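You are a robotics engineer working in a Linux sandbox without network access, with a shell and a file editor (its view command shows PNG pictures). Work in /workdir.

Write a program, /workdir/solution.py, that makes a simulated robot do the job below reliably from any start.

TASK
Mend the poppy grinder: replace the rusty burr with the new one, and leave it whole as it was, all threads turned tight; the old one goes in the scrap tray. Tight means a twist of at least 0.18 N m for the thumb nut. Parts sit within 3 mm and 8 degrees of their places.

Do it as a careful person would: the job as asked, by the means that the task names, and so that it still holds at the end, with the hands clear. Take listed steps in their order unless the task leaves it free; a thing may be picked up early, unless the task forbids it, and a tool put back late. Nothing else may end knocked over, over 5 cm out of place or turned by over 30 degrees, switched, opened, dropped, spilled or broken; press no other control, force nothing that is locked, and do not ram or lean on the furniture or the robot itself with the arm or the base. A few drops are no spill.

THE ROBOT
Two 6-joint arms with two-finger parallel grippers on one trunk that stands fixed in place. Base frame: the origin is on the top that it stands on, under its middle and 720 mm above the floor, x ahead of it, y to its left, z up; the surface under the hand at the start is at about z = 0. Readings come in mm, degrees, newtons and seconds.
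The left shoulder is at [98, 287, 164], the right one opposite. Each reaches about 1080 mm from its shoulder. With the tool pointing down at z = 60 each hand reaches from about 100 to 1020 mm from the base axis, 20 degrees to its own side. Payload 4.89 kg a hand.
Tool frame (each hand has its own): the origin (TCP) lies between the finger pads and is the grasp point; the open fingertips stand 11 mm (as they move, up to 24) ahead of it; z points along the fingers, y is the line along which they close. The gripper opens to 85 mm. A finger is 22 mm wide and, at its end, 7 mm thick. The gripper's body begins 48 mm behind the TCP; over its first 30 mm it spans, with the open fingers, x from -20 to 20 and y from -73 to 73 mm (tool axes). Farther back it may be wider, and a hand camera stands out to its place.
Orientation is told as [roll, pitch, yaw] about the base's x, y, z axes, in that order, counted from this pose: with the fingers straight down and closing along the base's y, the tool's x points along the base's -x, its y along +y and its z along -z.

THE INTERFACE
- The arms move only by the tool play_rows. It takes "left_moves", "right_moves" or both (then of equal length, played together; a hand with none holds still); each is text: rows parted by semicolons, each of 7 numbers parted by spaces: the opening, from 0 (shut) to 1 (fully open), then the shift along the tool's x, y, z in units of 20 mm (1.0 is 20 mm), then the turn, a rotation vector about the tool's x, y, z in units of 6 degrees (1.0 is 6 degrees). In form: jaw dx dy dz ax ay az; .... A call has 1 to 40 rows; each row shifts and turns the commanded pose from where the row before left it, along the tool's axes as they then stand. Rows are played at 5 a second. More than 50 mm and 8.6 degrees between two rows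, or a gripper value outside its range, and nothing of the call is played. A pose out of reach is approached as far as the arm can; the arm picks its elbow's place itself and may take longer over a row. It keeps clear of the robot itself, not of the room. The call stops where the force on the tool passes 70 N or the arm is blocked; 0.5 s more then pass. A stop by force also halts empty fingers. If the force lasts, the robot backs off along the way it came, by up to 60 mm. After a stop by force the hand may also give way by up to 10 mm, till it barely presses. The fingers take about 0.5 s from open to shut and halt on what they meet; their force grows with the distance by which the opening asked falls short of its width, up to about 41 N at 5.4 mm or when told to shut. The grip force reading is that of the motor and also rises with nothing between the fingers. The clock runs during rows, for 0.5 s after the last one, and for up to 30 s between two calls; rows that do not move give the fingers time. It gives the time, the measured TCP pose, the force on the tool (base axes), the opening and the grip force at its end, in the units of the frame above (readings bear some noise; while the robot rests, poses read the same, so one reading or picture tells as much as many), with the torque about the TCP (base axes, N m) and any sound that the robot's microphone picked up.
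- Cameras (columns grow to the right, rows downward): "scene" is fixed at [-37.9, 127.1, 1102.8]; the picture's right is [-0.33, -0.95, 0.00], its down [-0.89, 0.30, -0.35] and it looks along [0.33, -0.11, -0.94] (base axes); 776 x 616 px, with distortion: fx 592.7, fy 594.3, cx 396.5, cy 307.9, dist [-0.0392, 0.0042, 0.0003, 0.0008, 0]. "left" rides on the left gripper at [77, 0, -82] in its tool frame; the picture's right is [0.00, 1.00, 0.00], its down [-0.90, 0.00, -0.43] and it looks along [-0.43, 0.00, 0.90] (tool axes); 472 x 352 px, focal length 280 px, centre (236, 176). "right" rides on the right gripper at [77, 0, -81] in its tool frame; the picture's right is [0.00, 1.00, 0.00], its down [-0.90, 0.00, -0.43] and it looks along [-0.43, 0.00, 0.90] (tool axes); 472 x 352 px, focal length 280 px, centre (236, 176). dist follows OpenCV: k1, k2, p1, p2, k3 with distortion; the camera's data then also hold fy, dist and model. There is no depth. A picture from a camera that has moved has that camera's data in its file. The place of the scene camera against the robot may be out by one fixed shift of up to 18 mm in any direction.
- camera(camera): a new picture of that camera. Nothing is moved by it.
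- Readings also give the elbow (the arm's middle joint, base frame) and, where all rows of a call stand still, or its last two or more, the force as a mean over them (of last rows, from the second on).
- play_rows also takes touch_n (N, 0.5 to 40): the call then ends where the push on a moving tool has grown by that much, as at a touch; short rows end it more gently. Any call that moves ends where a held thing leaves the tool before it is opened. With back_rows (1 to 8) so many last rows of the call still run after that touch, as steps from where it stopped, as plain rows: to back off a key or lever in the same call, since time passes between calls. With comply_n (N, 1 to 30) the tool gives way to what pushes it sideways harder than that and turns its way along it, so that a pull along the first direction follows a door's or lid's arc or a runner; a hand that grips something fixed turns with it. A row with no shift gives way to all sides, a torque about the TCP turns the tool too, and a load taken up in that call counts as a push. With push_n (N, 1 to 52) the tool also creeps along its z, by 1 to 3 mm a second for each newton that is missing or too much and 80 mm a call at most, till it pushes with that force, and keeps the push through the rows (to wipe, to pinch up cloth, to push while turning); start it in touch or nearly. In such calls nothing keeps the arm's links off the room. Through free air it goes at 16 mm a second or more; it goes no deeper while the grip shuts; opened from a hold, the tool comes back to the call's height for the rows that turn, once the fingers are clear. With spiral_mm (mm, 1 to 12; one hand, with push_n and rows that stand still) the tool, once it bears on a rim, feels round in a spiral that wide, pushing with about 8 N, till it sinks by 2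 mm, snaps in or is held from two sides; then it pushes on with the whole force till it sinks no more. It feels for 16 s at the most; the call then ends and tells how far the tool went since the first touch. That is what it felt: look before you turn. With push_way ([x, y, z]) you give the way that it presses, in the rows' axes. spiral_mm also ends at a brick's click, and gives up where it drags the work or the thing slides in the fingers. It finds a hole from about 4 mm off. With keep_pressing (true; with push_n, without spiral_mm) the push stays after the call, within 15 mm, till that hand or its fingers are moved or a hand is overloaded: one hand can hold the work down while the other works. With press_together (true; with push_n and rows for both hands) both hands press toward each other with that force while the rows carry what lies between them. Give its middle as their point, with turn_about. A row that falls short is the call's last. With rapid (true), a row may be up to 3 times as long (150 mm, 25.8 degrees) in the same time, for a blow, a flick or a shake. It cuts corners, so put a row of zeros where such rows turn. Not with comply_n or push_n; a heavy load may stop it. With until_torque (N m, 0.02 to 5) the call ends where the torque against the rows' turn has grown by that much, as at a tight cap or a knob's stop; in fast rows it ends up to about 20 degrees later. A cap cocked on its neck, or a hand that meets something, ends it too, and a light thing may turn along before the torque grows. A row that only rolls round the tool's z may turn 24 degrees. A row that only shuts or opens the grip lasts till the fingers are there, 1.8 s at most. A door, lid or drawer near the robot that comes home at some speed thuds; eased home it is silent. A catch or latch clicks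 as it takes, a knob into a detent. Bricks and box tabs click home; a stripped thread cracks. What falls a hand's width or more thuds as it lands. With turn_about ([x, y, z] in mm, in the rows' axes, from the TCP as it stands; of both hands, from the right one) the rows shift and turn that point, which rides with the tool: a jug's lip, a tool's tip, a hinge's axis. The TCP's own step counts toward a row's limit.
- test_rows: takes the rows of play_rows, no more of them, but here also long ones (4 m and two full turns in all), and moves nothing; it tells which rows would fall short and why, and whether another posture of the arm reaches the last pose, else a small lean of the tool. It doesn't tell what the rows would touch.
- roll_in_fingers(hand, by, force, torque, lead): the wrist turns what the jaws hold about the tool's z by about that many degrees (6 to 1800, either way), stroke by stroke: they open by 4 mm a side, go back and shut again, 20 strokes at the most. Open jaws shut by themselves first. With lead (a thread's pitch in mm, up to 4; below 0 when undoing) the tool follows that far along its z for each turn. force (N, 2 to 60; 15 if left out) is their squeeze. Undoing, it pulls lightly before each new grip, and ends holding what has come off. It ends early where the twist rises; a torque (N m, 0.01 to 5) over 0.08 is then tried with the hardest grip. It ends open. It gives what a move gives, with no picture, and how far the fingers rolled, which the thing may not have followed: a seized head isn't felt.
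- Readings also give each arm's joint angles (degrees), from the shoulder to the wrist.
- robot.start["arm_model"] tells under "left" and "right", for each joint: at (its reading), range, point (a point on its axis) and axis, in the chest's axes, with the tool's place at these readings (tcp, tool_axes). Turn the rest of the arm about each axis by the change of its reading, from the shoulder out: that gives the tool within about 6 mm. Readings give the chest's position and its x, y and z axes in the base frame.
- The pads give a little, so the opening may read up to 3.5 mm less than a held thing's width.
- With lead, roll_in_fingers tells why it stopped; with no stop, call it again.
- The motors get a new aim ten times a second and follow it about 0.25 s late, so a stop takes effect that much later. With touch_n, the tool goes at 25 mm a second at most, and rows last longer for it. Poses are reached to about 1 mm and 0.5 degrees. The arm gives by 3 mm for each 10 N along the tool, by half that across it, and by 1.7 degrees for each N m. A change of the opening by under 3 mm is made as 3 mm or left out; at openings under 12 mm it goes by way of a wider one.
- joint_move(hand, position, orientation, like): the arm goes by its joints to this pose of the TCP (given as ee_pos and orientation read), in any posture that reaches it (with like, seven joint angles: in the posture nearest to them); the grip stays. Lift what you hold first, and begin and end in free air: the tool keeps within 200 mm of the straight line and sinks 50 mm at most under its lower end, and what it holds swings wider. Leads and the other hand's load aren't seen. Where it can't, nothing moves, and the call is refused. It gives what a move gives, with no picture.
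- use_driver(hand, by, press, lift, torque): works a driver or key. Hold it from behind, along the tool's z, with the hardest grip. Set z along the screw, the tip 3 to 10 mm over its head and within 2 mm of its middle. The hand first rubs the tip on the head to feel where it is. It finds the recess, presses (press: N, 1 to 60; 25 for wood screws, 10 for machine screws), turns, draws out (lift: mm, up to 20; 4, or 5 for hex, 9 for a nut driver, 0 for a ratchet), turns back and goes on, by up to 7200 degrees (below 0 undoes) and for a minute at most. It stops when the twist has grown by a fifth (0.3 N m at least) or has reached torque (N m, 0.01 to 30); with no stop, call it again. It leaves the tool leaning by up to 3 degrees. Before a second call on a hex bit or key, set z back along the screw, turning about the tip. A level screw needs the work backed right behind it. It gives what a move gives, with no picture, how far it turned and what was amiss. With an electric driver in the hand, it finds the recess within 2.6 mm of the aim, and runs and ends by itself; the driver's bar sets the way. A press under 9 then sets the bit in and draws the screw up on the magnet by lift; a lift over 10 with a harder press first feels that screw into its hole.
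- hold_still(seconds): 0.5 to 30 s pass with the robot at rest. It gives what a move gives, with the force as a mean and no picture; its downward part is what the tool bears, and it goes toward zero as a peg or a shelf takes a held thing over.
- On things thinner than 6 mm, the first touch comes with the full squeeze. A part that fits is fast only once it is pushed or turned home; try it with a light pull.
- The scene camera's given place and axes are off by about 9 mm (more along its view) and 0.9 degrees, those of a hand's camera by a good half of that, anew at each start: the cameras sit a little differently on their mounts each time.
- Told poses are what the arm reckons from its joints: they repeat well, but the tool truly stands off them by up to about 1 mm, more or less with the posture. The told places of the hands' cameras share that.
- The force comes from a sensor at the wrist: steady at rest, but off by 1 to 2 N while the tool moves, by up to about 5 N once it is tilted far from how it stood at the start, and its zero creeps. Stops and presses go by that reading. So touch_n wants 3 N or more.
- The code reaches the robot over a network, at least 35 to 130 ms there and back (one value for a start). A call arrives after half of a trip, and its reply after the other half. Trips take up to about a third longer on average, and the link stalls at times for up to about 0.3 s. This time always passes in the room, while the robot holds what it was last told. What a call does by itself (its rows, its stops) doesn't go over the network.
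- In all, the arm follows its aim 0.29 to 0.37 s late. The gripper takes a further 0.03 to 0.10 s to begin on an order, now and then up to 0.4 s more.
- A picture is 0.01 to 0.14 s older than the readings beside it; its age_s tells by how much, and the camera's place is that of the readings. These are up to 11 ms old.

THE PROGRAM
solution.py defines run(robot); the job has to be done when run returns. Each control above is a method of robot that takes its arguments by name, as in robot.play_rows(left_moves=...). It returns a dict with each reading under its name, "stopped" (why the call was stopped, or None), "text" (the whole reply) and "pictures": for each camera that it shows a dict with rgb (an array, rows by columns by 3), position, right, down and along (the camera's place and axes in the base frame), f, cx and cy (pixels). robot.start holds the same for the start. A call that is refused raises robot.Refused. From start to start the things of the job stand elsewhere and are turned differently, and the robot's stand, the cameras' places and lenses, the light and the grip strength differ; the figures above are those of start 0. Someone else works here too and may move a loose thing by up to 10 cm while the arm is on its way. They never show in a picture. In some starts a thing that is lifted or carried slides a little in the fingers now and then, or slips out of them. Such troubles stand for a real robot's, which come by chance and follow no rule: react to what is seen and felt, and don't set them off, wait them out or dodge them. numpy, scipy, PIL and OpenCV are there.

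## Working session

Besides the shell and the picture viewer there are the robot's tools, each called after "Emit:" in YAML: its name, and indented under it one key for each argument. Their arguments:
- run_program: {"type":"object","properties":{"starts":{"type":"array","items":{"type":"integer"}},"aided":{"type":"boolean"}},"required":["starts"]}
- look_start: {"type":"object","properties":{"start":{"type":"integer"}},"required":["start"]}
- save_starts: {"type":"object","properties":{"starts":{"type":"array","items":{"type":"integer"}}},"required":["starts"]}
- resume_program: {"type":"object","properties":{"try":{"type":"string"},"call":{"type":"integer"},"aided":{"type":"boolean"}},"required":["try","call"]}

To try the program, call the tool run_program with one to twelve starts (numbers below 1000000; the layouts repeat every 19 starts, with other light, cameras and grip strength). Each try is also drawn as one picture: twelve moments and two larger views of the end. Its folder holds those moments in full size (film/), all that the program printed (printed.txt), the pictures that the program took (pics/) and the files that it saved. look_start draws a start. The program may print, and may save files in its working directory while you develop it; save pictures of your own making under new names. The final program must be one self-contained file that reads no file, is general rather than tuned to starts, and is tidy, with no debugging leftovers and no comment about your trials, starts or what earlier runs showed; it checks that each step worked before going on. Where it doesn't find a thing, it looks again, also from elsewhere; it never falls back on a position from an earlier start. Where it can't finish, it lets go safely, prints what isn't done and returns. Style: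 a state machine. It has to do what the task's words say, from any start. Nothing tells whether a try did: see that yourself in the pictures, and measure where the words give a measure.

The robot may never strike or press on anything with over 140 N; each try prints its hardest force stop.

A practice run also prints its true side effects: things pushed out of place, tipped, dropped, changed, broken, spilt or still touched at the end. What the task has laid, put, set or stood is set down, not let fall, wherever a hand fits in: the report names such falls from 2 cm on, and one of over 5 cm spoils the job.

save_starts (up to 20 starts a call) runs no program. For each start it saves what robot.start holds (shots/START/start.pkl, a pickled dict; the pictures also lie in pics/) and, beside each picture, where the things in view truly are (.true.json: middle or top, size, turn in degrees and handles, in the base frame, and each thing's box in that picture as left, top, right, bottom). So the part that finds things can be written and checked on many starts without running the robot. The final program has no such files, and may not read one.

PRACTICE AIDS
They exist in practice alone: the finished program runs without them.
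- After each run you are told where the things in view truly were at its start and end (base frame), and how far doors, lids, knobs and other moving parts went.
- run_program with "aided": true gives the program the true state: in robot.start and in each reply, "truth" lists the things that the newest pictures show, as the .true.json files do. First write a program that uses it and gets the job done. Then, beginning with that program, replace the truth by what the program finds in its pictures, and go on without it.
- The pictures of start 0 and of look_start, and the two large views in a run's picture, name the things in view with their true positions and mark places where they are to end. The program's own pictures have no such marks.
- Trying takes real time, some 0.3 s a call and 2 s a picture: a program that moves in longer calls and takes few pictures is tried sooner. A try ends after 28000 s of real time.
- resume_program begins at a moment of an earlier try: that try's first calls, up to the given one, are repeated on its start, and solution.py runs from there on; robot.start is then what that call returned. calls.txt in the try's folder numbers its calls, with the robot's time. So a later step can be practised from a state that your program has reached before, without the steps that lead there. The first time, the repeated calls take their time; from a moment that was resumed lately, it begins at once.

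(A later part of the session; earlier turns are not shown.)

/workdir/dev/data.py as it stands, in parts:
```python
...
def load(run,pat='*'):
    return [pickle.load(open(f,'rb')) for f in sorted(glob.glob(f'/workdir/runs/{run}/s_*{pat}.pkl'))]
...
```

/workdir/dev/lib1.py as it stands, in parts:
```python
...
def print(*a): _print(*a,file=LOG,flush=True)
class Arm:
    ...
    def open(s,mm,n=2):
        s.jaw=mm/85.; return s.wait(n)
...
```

View /workdir/start0/pics/000_scene.png

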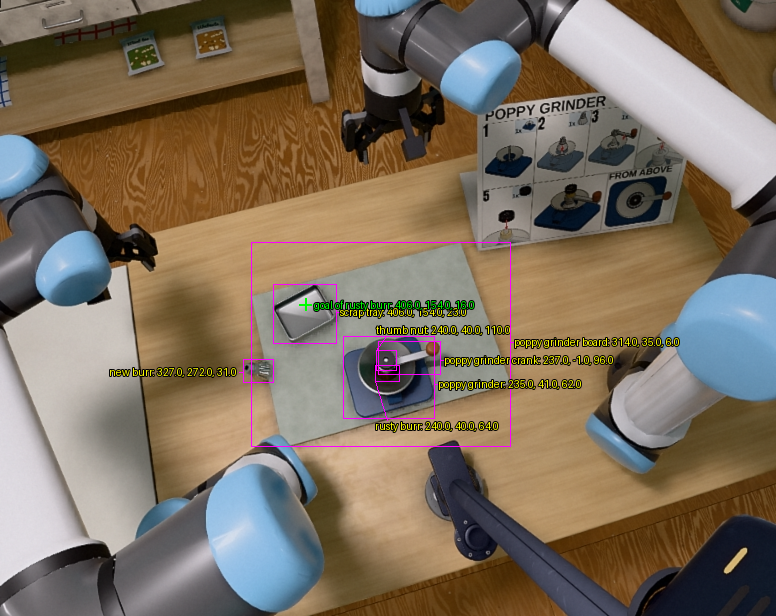

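View /workdir/tmp/leaf.png

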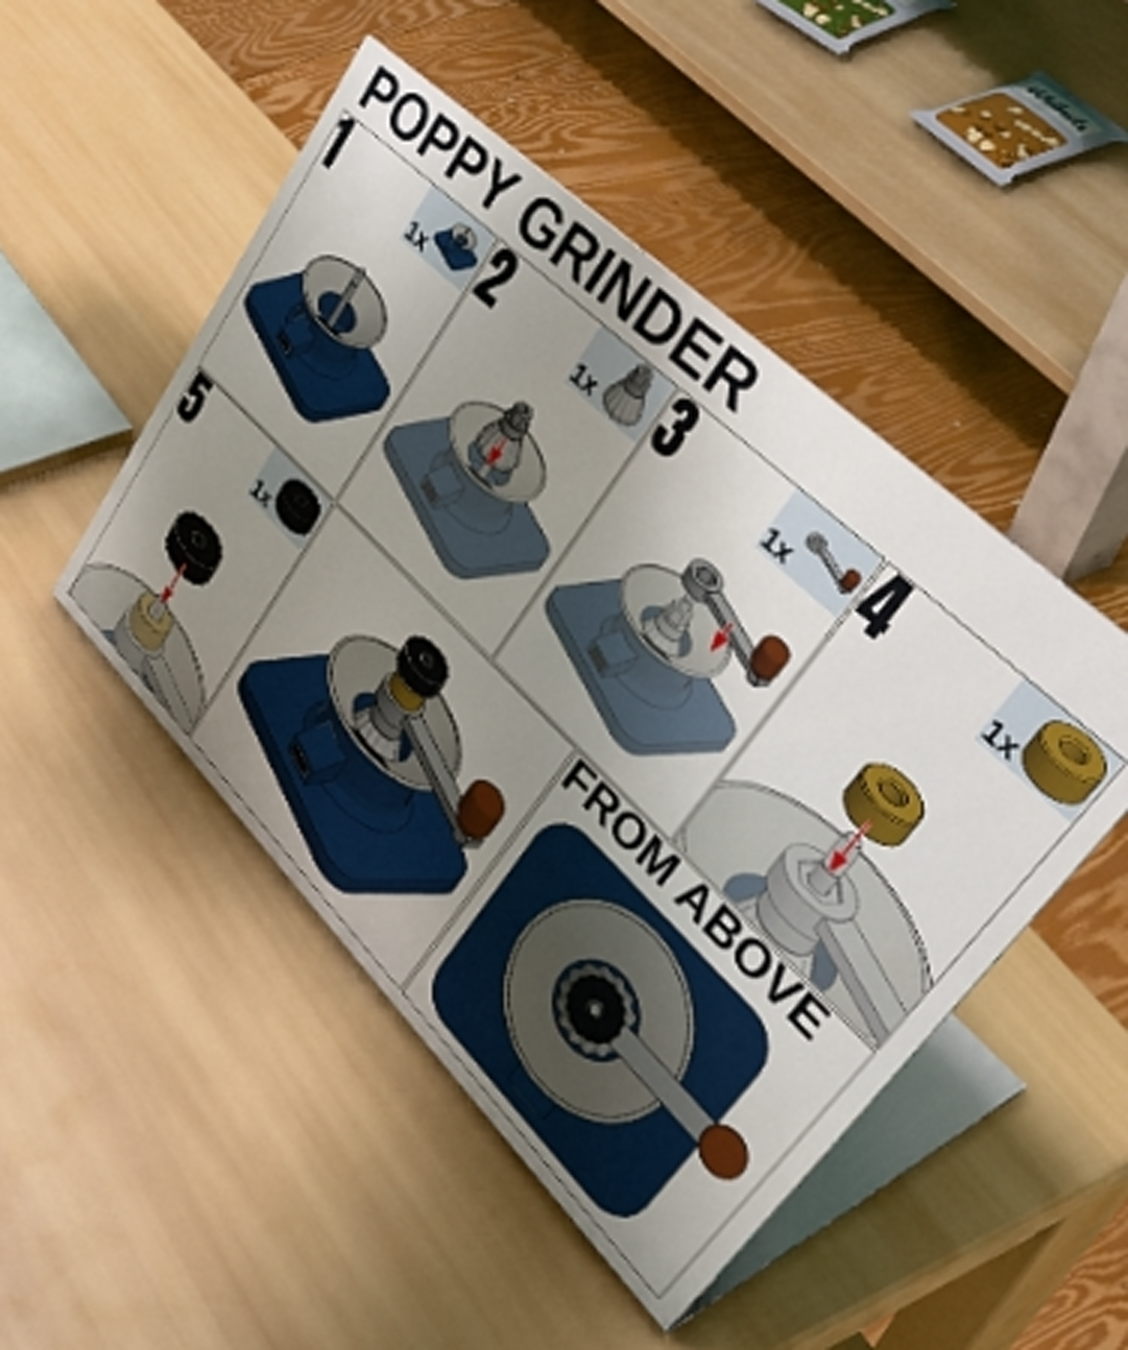

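```bash
cd /workdir && cat runs/009_start2/printed.txt | head -60; for r in runs/00[89]_*; do echo $r; grep -E "^(enter|seat|SPIRAL)" $r/log.txt | head -3 | cut -c1-120; grep -A1 -m1 "^seat" $r/log.txt | tail -1; done
```

```text
runs/008_start0
runs/008_start1
runs/008_start14
runs/008_start5
runs/009_start10
enter          145.8 293.0 156.2 168.1 | 0.2 -0.1 2.9 | e 0.0 0.2 0.1 | F 0.0 0.1 -1.6 | T -0.02 0.0 0.0 | g 16.1 32.6  
seat           149.8 293.2 156.2 101.6 | 0.2 -0.1 2.9 | e 0.2 0.2 4.6 | F 0.1 0.1 -2.0 | T -0.03 0.02 0.0 | g 16.1 33.0 
enter          164.5 293.5 156.3 106.7 | -0.1 0.0 -86.9 | e 0.5 0.3 0.7 | F -0.2 0.0 -0.8 | T 0.02 -0.04 0.01 | g 31.2 3
      # new burr 293.0 156.0 64.0 yaw 153.0 tilt 0 [39.0, 88.0]
runs/009_start11
enter          143.4 285.2 154.2 167.8 | -0.1 0.1 -54.0 | e 0.2 0.2 -0.2 | F 0.2 -0.1 -1.3 | T 0.01 0.04 0.01 | g 16.1 3
seat           147.3 284.9 154.2 101.8 | -0.1 0.1 -54.0 | e -0.1 0.2 4.8 | F 0.1 -0.3 -1.4 | T 0.05 0.01 0.02 | g 16.1 3
enter          160.4 285.4 153.8 112.1 | 0.0 0.1 -84.0 | e 0.4 -0.2 6.1 | F -0.1 -1.6 -1.2 | T 0.14 -0.02 0.01 | g 31.3 
      # new burr 285.0 154.0 64.0 yaw 36.0 tilt 0 [39.0, 88.0]
runs/009_start12
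enter          155.1 210.4 3.6 168.3 | 0.3 0.2 -1.2 | e 0.4 0.6 0.3 | F 0.2 0.2 -2.2 | T -0.02 0.03 0.0 | g 15.9 37.5  
seat           158.1 210.2 3.9 121.6 | 0.3 0.2 -1.2 | e 0.2 0.9 24.6 | F 0.4 -0.2 -1.9 | T -0.03 0.03 0.02 | g 15.9 38.0
enter          172.1 210.6 3.2 111.8 | 0.1 0.2 -90.8 | e 0.6 0.2 5.8 | F 0.8 0.1 -0.9 | T 0.04 0.11 0.0 | g 31.2 37.4 st
      # new burr 210.0 4.0 84.0 yaw 28.0 tilt 0 [59.0, 108.0]
runs/009_start13
runs/009_start15
enter          141.6 266.1 75.5 168.5 | 0.2 0.0 2.1 | e 0.1 0.5 0.5 | F -0.1 -1.1 -1.6 | T 0.15 -0.02 0.04 | g 15.8 43.9
seat           145.5 266.1 75.4 101.2 | 0.2 0.0 2.1 | e 0.1 0.4 4.2 | F 0.5 -1.0 -1.7 | T 0.14 0.08 0.01 | g 15.8 43.9 s
enter          159.4 266.4 75.7 112.3 | 0.0 0.0 -88.0 | e 0.4 0.7 6.3 | F 0.4 -0.8 -0.6 | T 0.15 0.07 0.01 | g 31.3 43.3
      # new burr 266.0 76.0 64.0 yaw -148.0 tilt 0 [39.0, 88.0]
runs/009_start2
enter          142.8 232.6 10.1 168.6 | 0.0 0.0 -4.1 | e 0.6 0.1 0.6 | F 0.2 -0.1 -2.5 | T 0.02 0.03 0.0 | g 15.9 40.9  
seat           145.8 232.4 9.9 121.7 | 0.1 0.0 -4.1 | e 0.4 -0.1 24.7 | F 0.9 0.2 -2.1 | T 0.0 0.14 0.01 | g 15.9 40.7 s
enter          159.8 232.2 9.6 106.2 | 0.1 0.1 -94.0 | e 0.2 -0.4 0.2 | F 0.0 0.2 -1.5 | T 0.01 0.0 0.02 | g 31.2 40.5  
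      # new burr 232.0 10.0 84.0 yaw 86.0 tilt 1 [59.0, 108.0]
runs/009_start3
enter          141.5 225.6 32.2 167.8 | 0.1 -0.2 0.1 | e 0.6 0.2 -0.2 | F -0.1 0.4 -1.8 | T -0.06 -0.01 0.01 | g 16.1 42
seat           145.3 225.8 32.4 101.8 | 0.1 -0.2 0.1 | e 0.8 0.4 4.8 | F 0.3 0.3 -0.3 | T -0.13 0.1 0.02 | g 16.1 42.6 s
enter          159.1 225.1 32.3 106.2 | 0.0 0.0 -90.0 | e 0.1 0.3 0.2 | F 0.1 0.2 -1.0 | T -0.04 0.02 0.02 | g 31.2 42.4
      # new burr 225.0 32.0 64.0 yaw 90.0 tilt 0 [39.0, 88.0]
runs/009_start4
runs/009_start6
enter          138.6 163.2 101.9 167.6 | -0.1 0.1 8.1 | e 0.2 0.9 -0.4 | F 0.0 -0.1 -1.7 | T -0.03 -0.03 -0.02 | g 16.1 
seat           142.4 163.1 101.5 101.6 | 0.0 0.1 8.1 | e 0.1 0.5 4.6 | F -0.2 0.0 -1.4 | T 0.0 -0.03 -0.01 | g 16.1 31.8
      # new burr 163.0 101.0 64.0 yaw -22.0 tilt 0 [39.0, 88.0]
runs/009_start7
enter          146.4 257.4 73.6 167.9 | 0.0 -0.1 -2.0 | e -0.6 -0.4 -0.1 | F -0.3 0.8 -0.9 | T -0.03 -0.02 0.01 | g 16.1
seat           149.4 257.9 74.0 122.3 | -0.1 -0.1 -2.0 | e -0.1 0.0 25.3 | F 0.1 1.1 -1.5 | T -0.06 0.05 0.0 | g 16.1 29
enter          163.0 258.1 74.5 113.1 | 0.1 -0.1 -92.0 | e 0.1 0.5 7.1 | F -0.3 -0.1 0.7 | T 0.02 -0.02 0.02 | g 31.3 30
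      # new burr 258.0 74.0 84.0 yaw -92.0 tilt 0 [59.0, 108.0]
runs/009_start8
enter          145.2 248.9 50.3 167.6 | 0.4 -0.1 3.2 | e 0.9 0.3 -0.4 | F -1.0 0.0 -1.5 | T 0.01 -0.14 0.0 | g 16.0 38.6
seat           148.2 248.4 50.4 121.7 | 0.3 -0.1 3.2 | e 0.4 0.4 24.7 | F -0.6 -0.1 -1.3 | T 0.03 -0.09 0.0 | g 16.0 38.
enter          161.1 247.8 49.3 105.7 | -0.1 0.1 -87.3 | e -0.2 -0.7 -0.3 | F -0.4 -0.4 -0.3 | T 0.1 -0.13 0.01 | g 31.2
      # new burr 249.0 50.0 84.0 yaw 33.0 tilt 0 [59.0, 108.0]
runs/009_start9
enter          142.7 230.6 62.2 168.0 | 0.0 0.1 9.0 | e -0.4 0.2 -0.0 | F 0.3 0.2 -1.3 | T 0.0 0.01 0.02 | g 16.1 31.0  
seat           145.4 230.8 62.2 126.9 | 0.0 0.2 9.0 | e -0.2 0.2 29.9 | F -0.3 -0.3 -1.3 | T 0.06 -0.04 0.02 | g 16.1 31
enter          158.8 231.7 62.0 112.9 | 0.3 0.1 -81.2 | e 0.7 0.0 6.9 | F -0.5 0.2 -0.7 | T 0.02 -0.05 -0.01 | g 31.2 30
      # new burr 231.0 62.0 84.0 yaw -81.0 tilt 1 [59.0, 108.0]grep: runs/008_start0/log.txt: No such file or directory
grep: runs/008_start0/log.txt: No such file or directory
grep: runs/008_start1/log.txt: No such file or directory
grep: runs/008_start1/log.txt: No such file or directory
grep: runs/008_start14/log.txt: No such file or directory
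grep: runs/008_start14/log.txt: No such file or directory
grep: runs/008_start5/log.txt: No such file or directory
grep: runs/008_start5/log.txt: No such file or directory
```

```bash
cd /workdir && df -h . | tail -1; du -sh runs; python3 - <<'E'
import pickle,json,glob,numpy as np
s=pickle.load(open('shots/0/start.pkl','rb'))
print(s.keys()); print(s['arm_model']['right'])
for k in range(19):
    t=json.load(open(glob.glob(f'shots/{k}/pics/*scene*.true.json')[0])) if glob.glob(f'shots/{k}/pics/*scene*.true.json') else json.load(open(glob.glob(f'shots/{k}/*scene*.true.json')[0]))
    T=t if isinstance(t,list) else t.get('things',t)
    d={x['name']:x for x in T if 'centre' in x}
    n=d.get('thumb nut'); 
    if not n: print(k,list(d)); continue
    g=np.radians(n['yaw']); R=np.array([[np.cos(g),np.sin(g)],[-np.sin(g),np.cos(g)]]); c=np.array(n['centre'][:2])
    f=lambda nm:(np.round(R@(np.array(d[nm]['centre'][:2])-c)).astype(int).tolist(),round(d[nm]['yaw']-n['yaw']),int(np.hypot(*(np.array(d[nm]['centre'][:2])-[60,-420])))) if nm in d else None
    print(k,c,n['yaw'],'tray',f('scrap tray'),'new',f('new burr'),[(nm,f(nm)[0]) for nm in d if 'leaf' in nm or 'sheet' in nm or 'card' in nm or 'instr' in nm])
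print(list(d))
E
head -5 runs/009_start2/calls.txt | cut -c1-200; ls runs/009_start2/pics | wc -l; for r in 4 13 6; do echo == $r; tail -14 runs/009_start$r/log.txt | cut -c1-170; done
```

```text
/dev/vda        252G  2.3G   79G   3% /
786M	runs
dict_keys(['stopped', 'text', 't', 'left_ee_pos', 'left_orientation', 'left_wrist_force', 'left_wrist_torque', 'left_finger_gap', 'left_finger_force', 'left_joint angles', 'left_elbow', 'right_ee_pos', 'right_orientation', 'right_wrist_force', 'right_wrist_torque', 'right_finger_gap', 'right_finger_force', 'right_joint angles', 'right_elbow', 'chest position', 'chest axes', 'pictures', 'arm_model'])
{'at': [27.22, 5.44, 0.0, 80.3, 85.75, 89.97, 27.23], 'range': [[-170.0, 170.0], [-95.0, 112.0], [0.0, 0.0], [2.0, 164.0], [-66.0, 273.0], [-170.0, 170.0], [-175.0, 175.0]], 'point': [[60.0, -420.0, 0.0], [-3.1, -297.3, 0.0], [-3.1, -297.3, 0.0], [92.6, -395.3, 423.1], [440.2, -216.5, 452.2], [382.1, -103.6, 452.2], [471.1, -57.8, 352.2]], 'axis': [[0.0, 0.0, 1.0], [-0.4575, 0.8892, 0.0], [0.0, 0.0, 0.0], [-0.4575, 0.8892, 0.0], [0.4575, -0.8892, 0.0], [-0.8892, -0.4575, -0.0002], [-0.0001, 0.0005, -1.0]], 'slides': [False, False, False, False, False, False, False], 'tcp': [471.0, -57.7, 210.2], 'tool_axes': [[-1.0, 0.0, 0.0001], [0.0, 1.0, 0.0005], [-0.0001, 0.0005, -1.0]]}
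0 [240.  40.] -94.0 tray ([-125, 158], 195, 670) new ([-238, 71], 53, 741) []
1 [308.  96.] -97.0 tray ([-156, 169], 0, 782) new ([116, -35], 72, 451) [('poppy grinder leaflet', [520, 257])]
2 [232.  10.] -97.0 tray ([-156, 170], 0, 669) new ([-213, 44], 160, 680) []
3 [225.  32.] -93.0 tray ([-154, 171], 0, 689) new ([-127, -8], 156, 601) []
4 [242.  72.] -92.0 tray ([-154, 171], 0, 733) new ([-239, 26], -38, 761) []
5 [270.  87.] -94.0 tray ([-155, 170], 0, 758) new ([-169, 8], 54, 713) []
6 [163. 101.] -85.0 tray ([-154, 171], 0, 736) new ([-175, 72], 34, 719) []
7 [258.  74.] -95.0 tray ([-155, 170], 0, 739) new ([113, -43], -6, 411) [('poppy grinder leaflet', [492, 278])]
8 [248.  50.] -90.0 tray ([-155, 171], 0, 720) new ([-204, 6], 133, 701) [('poppy grinder leaflet', [464, 298])]
9 [231.  62.] -84.0 tray ([-156, 169], 0, 730) new ([-161, 87], 11, 694) [('poppy grinder leaflet', [495, 299])]
10 [293. 156.] -90.0 tray ([-155, 170], 0, 834) new ([-171, 63], 232, 803) []
11 [285. 154.] -87.0 tray ([-156, 126], -26, 812) new ([-138, -47], 148, 729) []
12 [210.   3.] -94.0 tray ([-154, 171], 0, 654) new ([-238, 66], 98, 695) []
13 [210.  96.] -87.0 tray ([-154, 170], 0, 747) new ([-213, 27], 77, 748) []
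14 [159.  36.] -93.0 tray ([-219, 106], 79, 703) new ([-146, -35], 26, 608) []
15 [266.  75.] -91.0 tray ([-157, 168], 0, 750) new ([-112, 17], -77, 647) []
16 [227.  36.] -96.0 tray ([-209, 99], -53, 714) new ([-158, -27], 19, 635) []
17 [264.  61.] -96.0 tray ([-218, 118], 210, 766) new ([131, -43], -9, 384) []
18 [197.  30.] -85.0 tray ([-118, 141], -1, 638) new ([-182, 60], -85, 662) []
['new burr', 'poppy grinder crank', 'thrust collar', 'thumb nut', 'rusty burr', 'poppy grinder board', 'scrap tray', 'poppy grinder']
1 6.5 s play_rows
2 9.2 s play_rows
3 9.2 s camera
4 10.8 s play_rows
5 10.8 s camera
106
== 4
      # thumb nut 417.0 56.0 20.0 yaw -127.0 tilt 0 [12.0, 28.0]
      # rusty burr 419.0 220.0 41.0 yaw -92.0 tilt 0 [16.0, 65.0]
up             137.3 301.0 263.5 200.0 | 0.0 0.1 -1.9 | e -0.4 0.4 0.0 | F 0.3 -1.2 -0.3 | T 0.18 0.05 0.0 | g 85.1 0.0  
      # new burr 277.0 311.0 30.0 yaw -115.0 tilt 22 [-2.0, 63.0]
      # nder crank 348.0 -3.0 31.0 yaw -92.0 tilt 0 [12.0, 50.0]
      # ust collar 413.0 -19.0 19.0 yaw -117.0 tilt 0 [12.0, 25.0]
      # thumb nut 417.0 56.0 20.0 yaw -127.0 tilt 0 [12.0, 28.0]
      # rusty burr 419.0 220.0 41.0 yaw -92.0 tilt 0 [16.0, 65.0]
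ov             139.6 200.1 70.1 390.7 | 0.3 0.1 0.1 | e 0.1 0.1 0.7 | F 0.2 0.0 -0.3 | T 0.0 0.04 0.0 | g 85.1 0.1  
      # new burr 277.0 311.0 30.0 yaw -115.0 tilt 22 [-2.0, 63.0]
      # nder crank 348.0 -3.0 31.0 yaw -92.0 tilt 0 [12.0, 50.0]
      # ust collar 413.0 -19.0 19.0 yaw -117.0 tilt 0 [12.0, 25.0]
      # thumb nut 417.0 56.0 20.0 yaw -127.0 tilt 0 [12.0, 28.0]
      # rusty burr 419.0 220.0 41.0 yaw -92.0 tilt 0 [16.0, 65.0]
== 13
      # thumb nut 385.0 93.0 20.0 yaw -127.0 tilt 0 [12.0, 28.0]
      # rusty burr 373.0 258.0 41.0 yaw -87.0 tilt 0 [16.0, 65.0]
up             142.1 226.5 310.2 200.4 | 0.2 0.1 19.8 | e 0.6 -0.2 0.4 | F -0.2 0.1 0.3 | T -0.01 -0.03 0.0 | g 85.0 0.1  
      # new burr 177.0 280.0 37.0 yaw -13.0 tilt 0 [12.0, 61.0]
      # nder crank 321.0 29.0 31.0 yaw -87.0 tilt 0 [12.0, 50.0]
      # ust collar 388.0 19.0 19.0 yaw -120.0 tilt 0 [12.0, 25.0]
      # thumb nut 385.0 93.0 20.0 yaw -127.0 tilt 0 [12.0, 28.0]
      # rusty burr 373.0 258.0 41.0 yaw -87.0 tilt 0 [16.0, 65.0]
ov             144.5 201.2 69.3 389.7 | 0.2 0.3 0.2 | e 1.2 -0.7 -0.3 | F 0.0 0.2 0.8 | T -0.04 0.02 0.01 | g 85.0 0.1  
      # new burr 177.0 280.0 37.0 yaw -13.0 tilt 0 [12.0, 61.0]
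      # nder crank 321.0 29.0 31.0 yaw -87.0 tilt 0 [12.0, 50.0]
      # ust collar 388.0 19.0 19.0 yaw -120.0 tilt 0 [12.0, 25.0]
      # thumb nut 385.0 93.0 20.0 yaw -127.0 tilt 0 [12.0, 28.0]
      # rusty burr 373.0 258.0 41.0 yaw -87.0 tilt 0 [16.0, 65.0]
== 6
      # thumb nut 338.0 107.0 20.0 yaw -127.0 tilt 0 [12.0, 28.0]
      # rusty burr 320.0 270.0 41.0 yaw -85.0 tilt 0 [16.0, 65.0]
up             155.0 272.7 11.8 200.0 | 0.1 0.0 -87.8 | e 0.4 -0.5 0.0 | F 0.2 0.1 0.0 | T -0.02 0.03 -0.04 | g 85.3 0.1  
      # new burr 163.0 101.0 64.0 yaw -22.0 tilt 0 [39.0, 88.0]
      # nder crank 274.0 -55.0 31.0 yaw -90.0 tilt 0 [12.0, 50.0]
      # ust collar 344.0 31.0 19.0 yaw -112.0 tilt 0 [12.0, 25.0]
      # thumb nut 338.0 107.0 20.0 yaw -127.0 tilt 0 [12.0, 28.0]
      # rusty burr 320.0 270.0 41.0 yaw -85.0 tilt 0 [16.0, 65.0]
ov             157.3 201.2 69.3 390.8 | 0.1 0.2 -0.3 | e 1.2 -0.7 0.8 | F -0.4 -0.2 -0.2 | T 0.01 -0.04 -0.03 | g 85.3 0.1  
      # new burr 163.0 101.0 64.0 yaw -22.0 tilt 0 [39.0, 88.0]
      # nder crank 274.0 -55.0 31.0 yaw -90.0 tilt 0 [12.0, 50.0]
      # ust collar 344.0 31.0 19.0 yaw -112.0 tilt 0 [12.0, 25.0]
      # thumb nut 338.0 107.0 20.0 yaw -127.0 tilt 0 [12.0, 28.0]
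      # rusty burr 320.0 270.0 41.0 yaw -85.0 tilt 0 [16.0, 65.0]
```

```bash
cd /workdir && for r in 4 13; do echo == $r; grep -v "^      #" runs/009_start$r/log.txt | grep -B7 -A3 -m1 -E "^ERR" | cut -c1-200; grep "new burr" runs/009_start$r/log.txt | uniq | cut -c1-100; done; python3 - <<'E'
import json,glob,numpy as np
for k in (1,7,8,9):
    t=json.load(open((glob.glob(f'/workdir/shots/{k}/pics/*scene*.true.json')+glob.glob(f'/workdir/shots/{k}/*scene*.true.json'))[0]))
    T=t if isinstance(t,list) else t.get('things',t)
    print([x for x in T if 'leaf' in x['name']])
E
ls runs/009_start2/pics | head -4
```

```text
== 4
right_wrist_force: [1.2, 0.5, 0.0]
right_wrist_torque: [-0.08, 0.19, -0.02]
right_finger_gap: 0.0
right_finger_force: 27.5
right_joint angles: [61.8, 42.7, 0.0, 62.6, 93.8, 95.8, 64.3]
right_elbow: [190.1, -162.9, 476.3]
righ
ERR STOPPED stopped in row 4 (right hand): the held thing left the tool; the commanded pose is now the measured one
still          135.0 301.4 263.1 116.8 | -12.9 -0.2 -1.9 | e 0.0 0.0 0.0 | F 1.0 0.5 -0.3 | T -0.09 0.17 0.0 | g 0.0 28.0  
up             137.3 301.0 263.5 200.0 | 0.0 0.1 -1.9 | e -0.4 0.4 0.0 | F 0.3 -1.2 -0.3 | T 0.18 0.05 0.0 | g 85.1 0.0  
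ov             139.6 200.1 70.1 390.7 | 0.3 0.1 0.1 | e 0.1 0.1 0.7 | F 0.2 0.0 -0.3 | T 0.0 0.04 0.0 | g 85.1 0.1  
      # new burr 276.0 310.0 31.0 yaw -130.0 tilt 22 [-3.0, 64.0]
      # new burr 276.0 310.0 31.0 yaw -129.0 tilt 22 [-3.0, 64.0]
      # new burr 277.0 311.0 30.0 yaw -115.0 tilt 22 [-2.0, 63.0]
== 13
up             122.6 371.9 258.7 123.5 | 0.0 0.0 3.0 | e -0.1 -0.3 -0.5 | F 0.4 0.2 -0.3 | T -0.04 0.07 0.01 | g 36.7 0.0  
to new         125.0 225.3 310.5 189.4 | -0.2 -0.3 59.7 | e -0.7 0.5 -0.6 | F 0.9 0.3 0.5 | T -0.03 0.13 0.01 | g 84.6 0.1  
new            126.6 225.4 310.8 149.2 | -0.1 0.0 130.1 | e -0.6 0.8 -0.8 | F 0.2 -0.7 0.8 | T 0.11 0.03 0.02 | g 84.6 0.0  
new            128.9 225.3 310.8 149.1 | -0.1 0.0 -0.2 | e -0.7 0.8 -0.9 | F 0.1 0.5 0.9 | T -0.07 0.03 0.02 | g 84.6 0.1  
new            130.9 226.1 310.9 124.4 | -0.2 -0.2 109.9 | e 0.1 0.9 -0.6 | F -0.3 0.3 -0.6 | T -0.03 -0.05 0.03 | g 49.9 0.1  
neck           133.7 226.0 310.5 62.6 | -0.2 -0.2 109.8 | e 0.0 0.5 -0.4 | F 0.1 0.1 0.0 | T -0.02 0.02 0.02 | g 0.0 22.2  
hex            136.9 225.9 310.3 74.2 | -0.2 -0.2 19.8 | e -0.1 0.3 -0.8 | F 0.0 -0.1 0.1 | T 0.02 0.0 0.02 | g 0.0 28.6  
ERR LOST new burr
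still          139.5 225.9 310.4 74.2 | -0.2 -0.2 19.8 | e -0.1 0.4 -0.8 | F 0.0 -0.1 0.0 | T 0.02 0.0 0.01 | g 0.0 28.2  
up             142.1 226.5 310.2 200.4 | 0.2 0.1 19.8 | e 0.6 -0.2 0.4 | F -0.2 0.1 0.3 | T -0.01 -0.03 0.0 | g 85.0 0.1  
ov             144.5 201.2 69.3 389.7 | 0.2 0.3 0.2 | e 1.2 -0.7 -0.3 | F 0.0 0.2 0.8 | T -0.04 0.02 0.01 | g 85.0 0.1  
      # new burr 226.0 310.0 37.0 yaw -10.0 tilt 0 [12.0, 61.0]
      # new burr 177.0 280.0 37.0 yaw -13.0 tilt 0 [12.0, 61.0]
ERR LOST new burr
      # new burr 177.0 280.0 37.0 yaw -13.0 tilt 0 [12.0, 61.0]
[{'name': 'poppy grinder leaflet', 'centre': [500.0, -451.0, 133.0], 'size': [420.0, 193.0, 265.0], 'yaw': -103.0, 'tilt': 0, 'foot_top_z': [0.0, 265.0], 'box': [474, 93, 705, 252]}]
[{'name': 'poppy grinder leaflet', 'centre': [492.0, -440.0, 133.0], 'size': [420.0, 193.0, 265.0], 'yaw': -104.0, 'tilt': 0, 'foot_top_z': [0.0, 265.0], 'box': [461, 237, 755, 520]}]
[{'name': 'poppy grinder leaflet', 'centre': [546.0, -414.0, 133.0], 'size': [420.0, 193.0, 265.0], 'yaw': -93.0, 'tilt': 0, 'foot_top_z': [0.0, 265.0], 'box': [493, 180, 799, 574]}]
[{'name': 'poppy grinder leaflet', 'centre': [580.0, -399.0, 133.0], 'size': [420.0, 193.0, 265.0], 'yaw': -83.0, 'tilt': 0, 'foot_top_z': [0.0, 265.0], 'box': [477, 117, 728, 262]}]
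000_left.json
000_left.png
000_right.json
000_right.png
```

```bash
cd /workdir && grep -h -A4 "^SPIRAL" runs/009_start{7,9,11}/log.txt | cut -c1-420 | grep -v "^right\|^left" | head -12; grep -h "^tight" runs/009_start{6,7,9,10,11}/log.txt | awk '{print $2,$9,$(NF-4),$(NF-1),$NF}' | tr '\n' ';'
```

```text
SPIRAL         167.5 258.2 73.0 102.1 | -0.1 -0.1 -92.0 | e 0.1 -1.5 -11.0 | F -0.3 -0.1 1.0 | T -0.01 -0.04 0.03 | g 31.3 29.3 stopped in row 5 (right hand): it sank and bears again, or is held from two sides; the com 
     >> {'the right tool went since the first touch': [-0.1, -1.7, -11.0]} 
t: 167.5
--
SPIRAL         164.8 231.3 61.0 102.4 | 0.2 0.6 -81.1 | e -0.4 -1.0 -10.5 | F -0.2 0.8 0.2 | T 0.04 -0.05 0.0 | g 31.2 30.3 stopped in row 5 (right hand): it sank and bears again, or is held from two sides; the com 
     >> {'the right tool went since the first touch': [-0.3, -1.1, -0.1]} 
t: 164.8
--
SPIRAL         166.4 285.6 152.3 102.6 | 0.0 0.6 -84.0 | e 0.2 -1.5 -9.5 | F -0.8 0.1 0.1 | T 0.1 -0.02 0.0 | g 31.3 31.7 stopped in row 5 (right hand): it sank and bears again, or is held from two sides; the com 
     >> {'the right tool went since the first touch': [0.4, -1.7, 0.0]} 
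t: 166.4
261.6 51.6 0.1 29.7 30.5;263.1 39.8 0.19 29.7 30.1;264.6 27.9 0.24 29.7 29.0;266.1 16.1 0.36 29.7 29.9;260.4 52.7 0.09 29.7 30.7;261.9 40.8 0.21 29.7 31.0;263.4 29.1 0.29 29.7 30.7;264.9 17.1 0.29 29.7 30.6;266.4 5.5 0.42 29.7 30.8;266.8 65.6 0.09 29.6 32.9;268.4 53.5 0.14 29.6 33.1;269.9 41.5 0.18 29.6 32.8;271.4 29.6 0.15 29.6 32.8;273.0 17.8 0.25 29.6 33.0;274.5 5.7 0.41 29.6 33.1;261.1 53.6 0.19 29.4 31.7;262.7 41.7 0.22 29.4 31.8;264.2 30.1 0.31 29.4 31.9;
```

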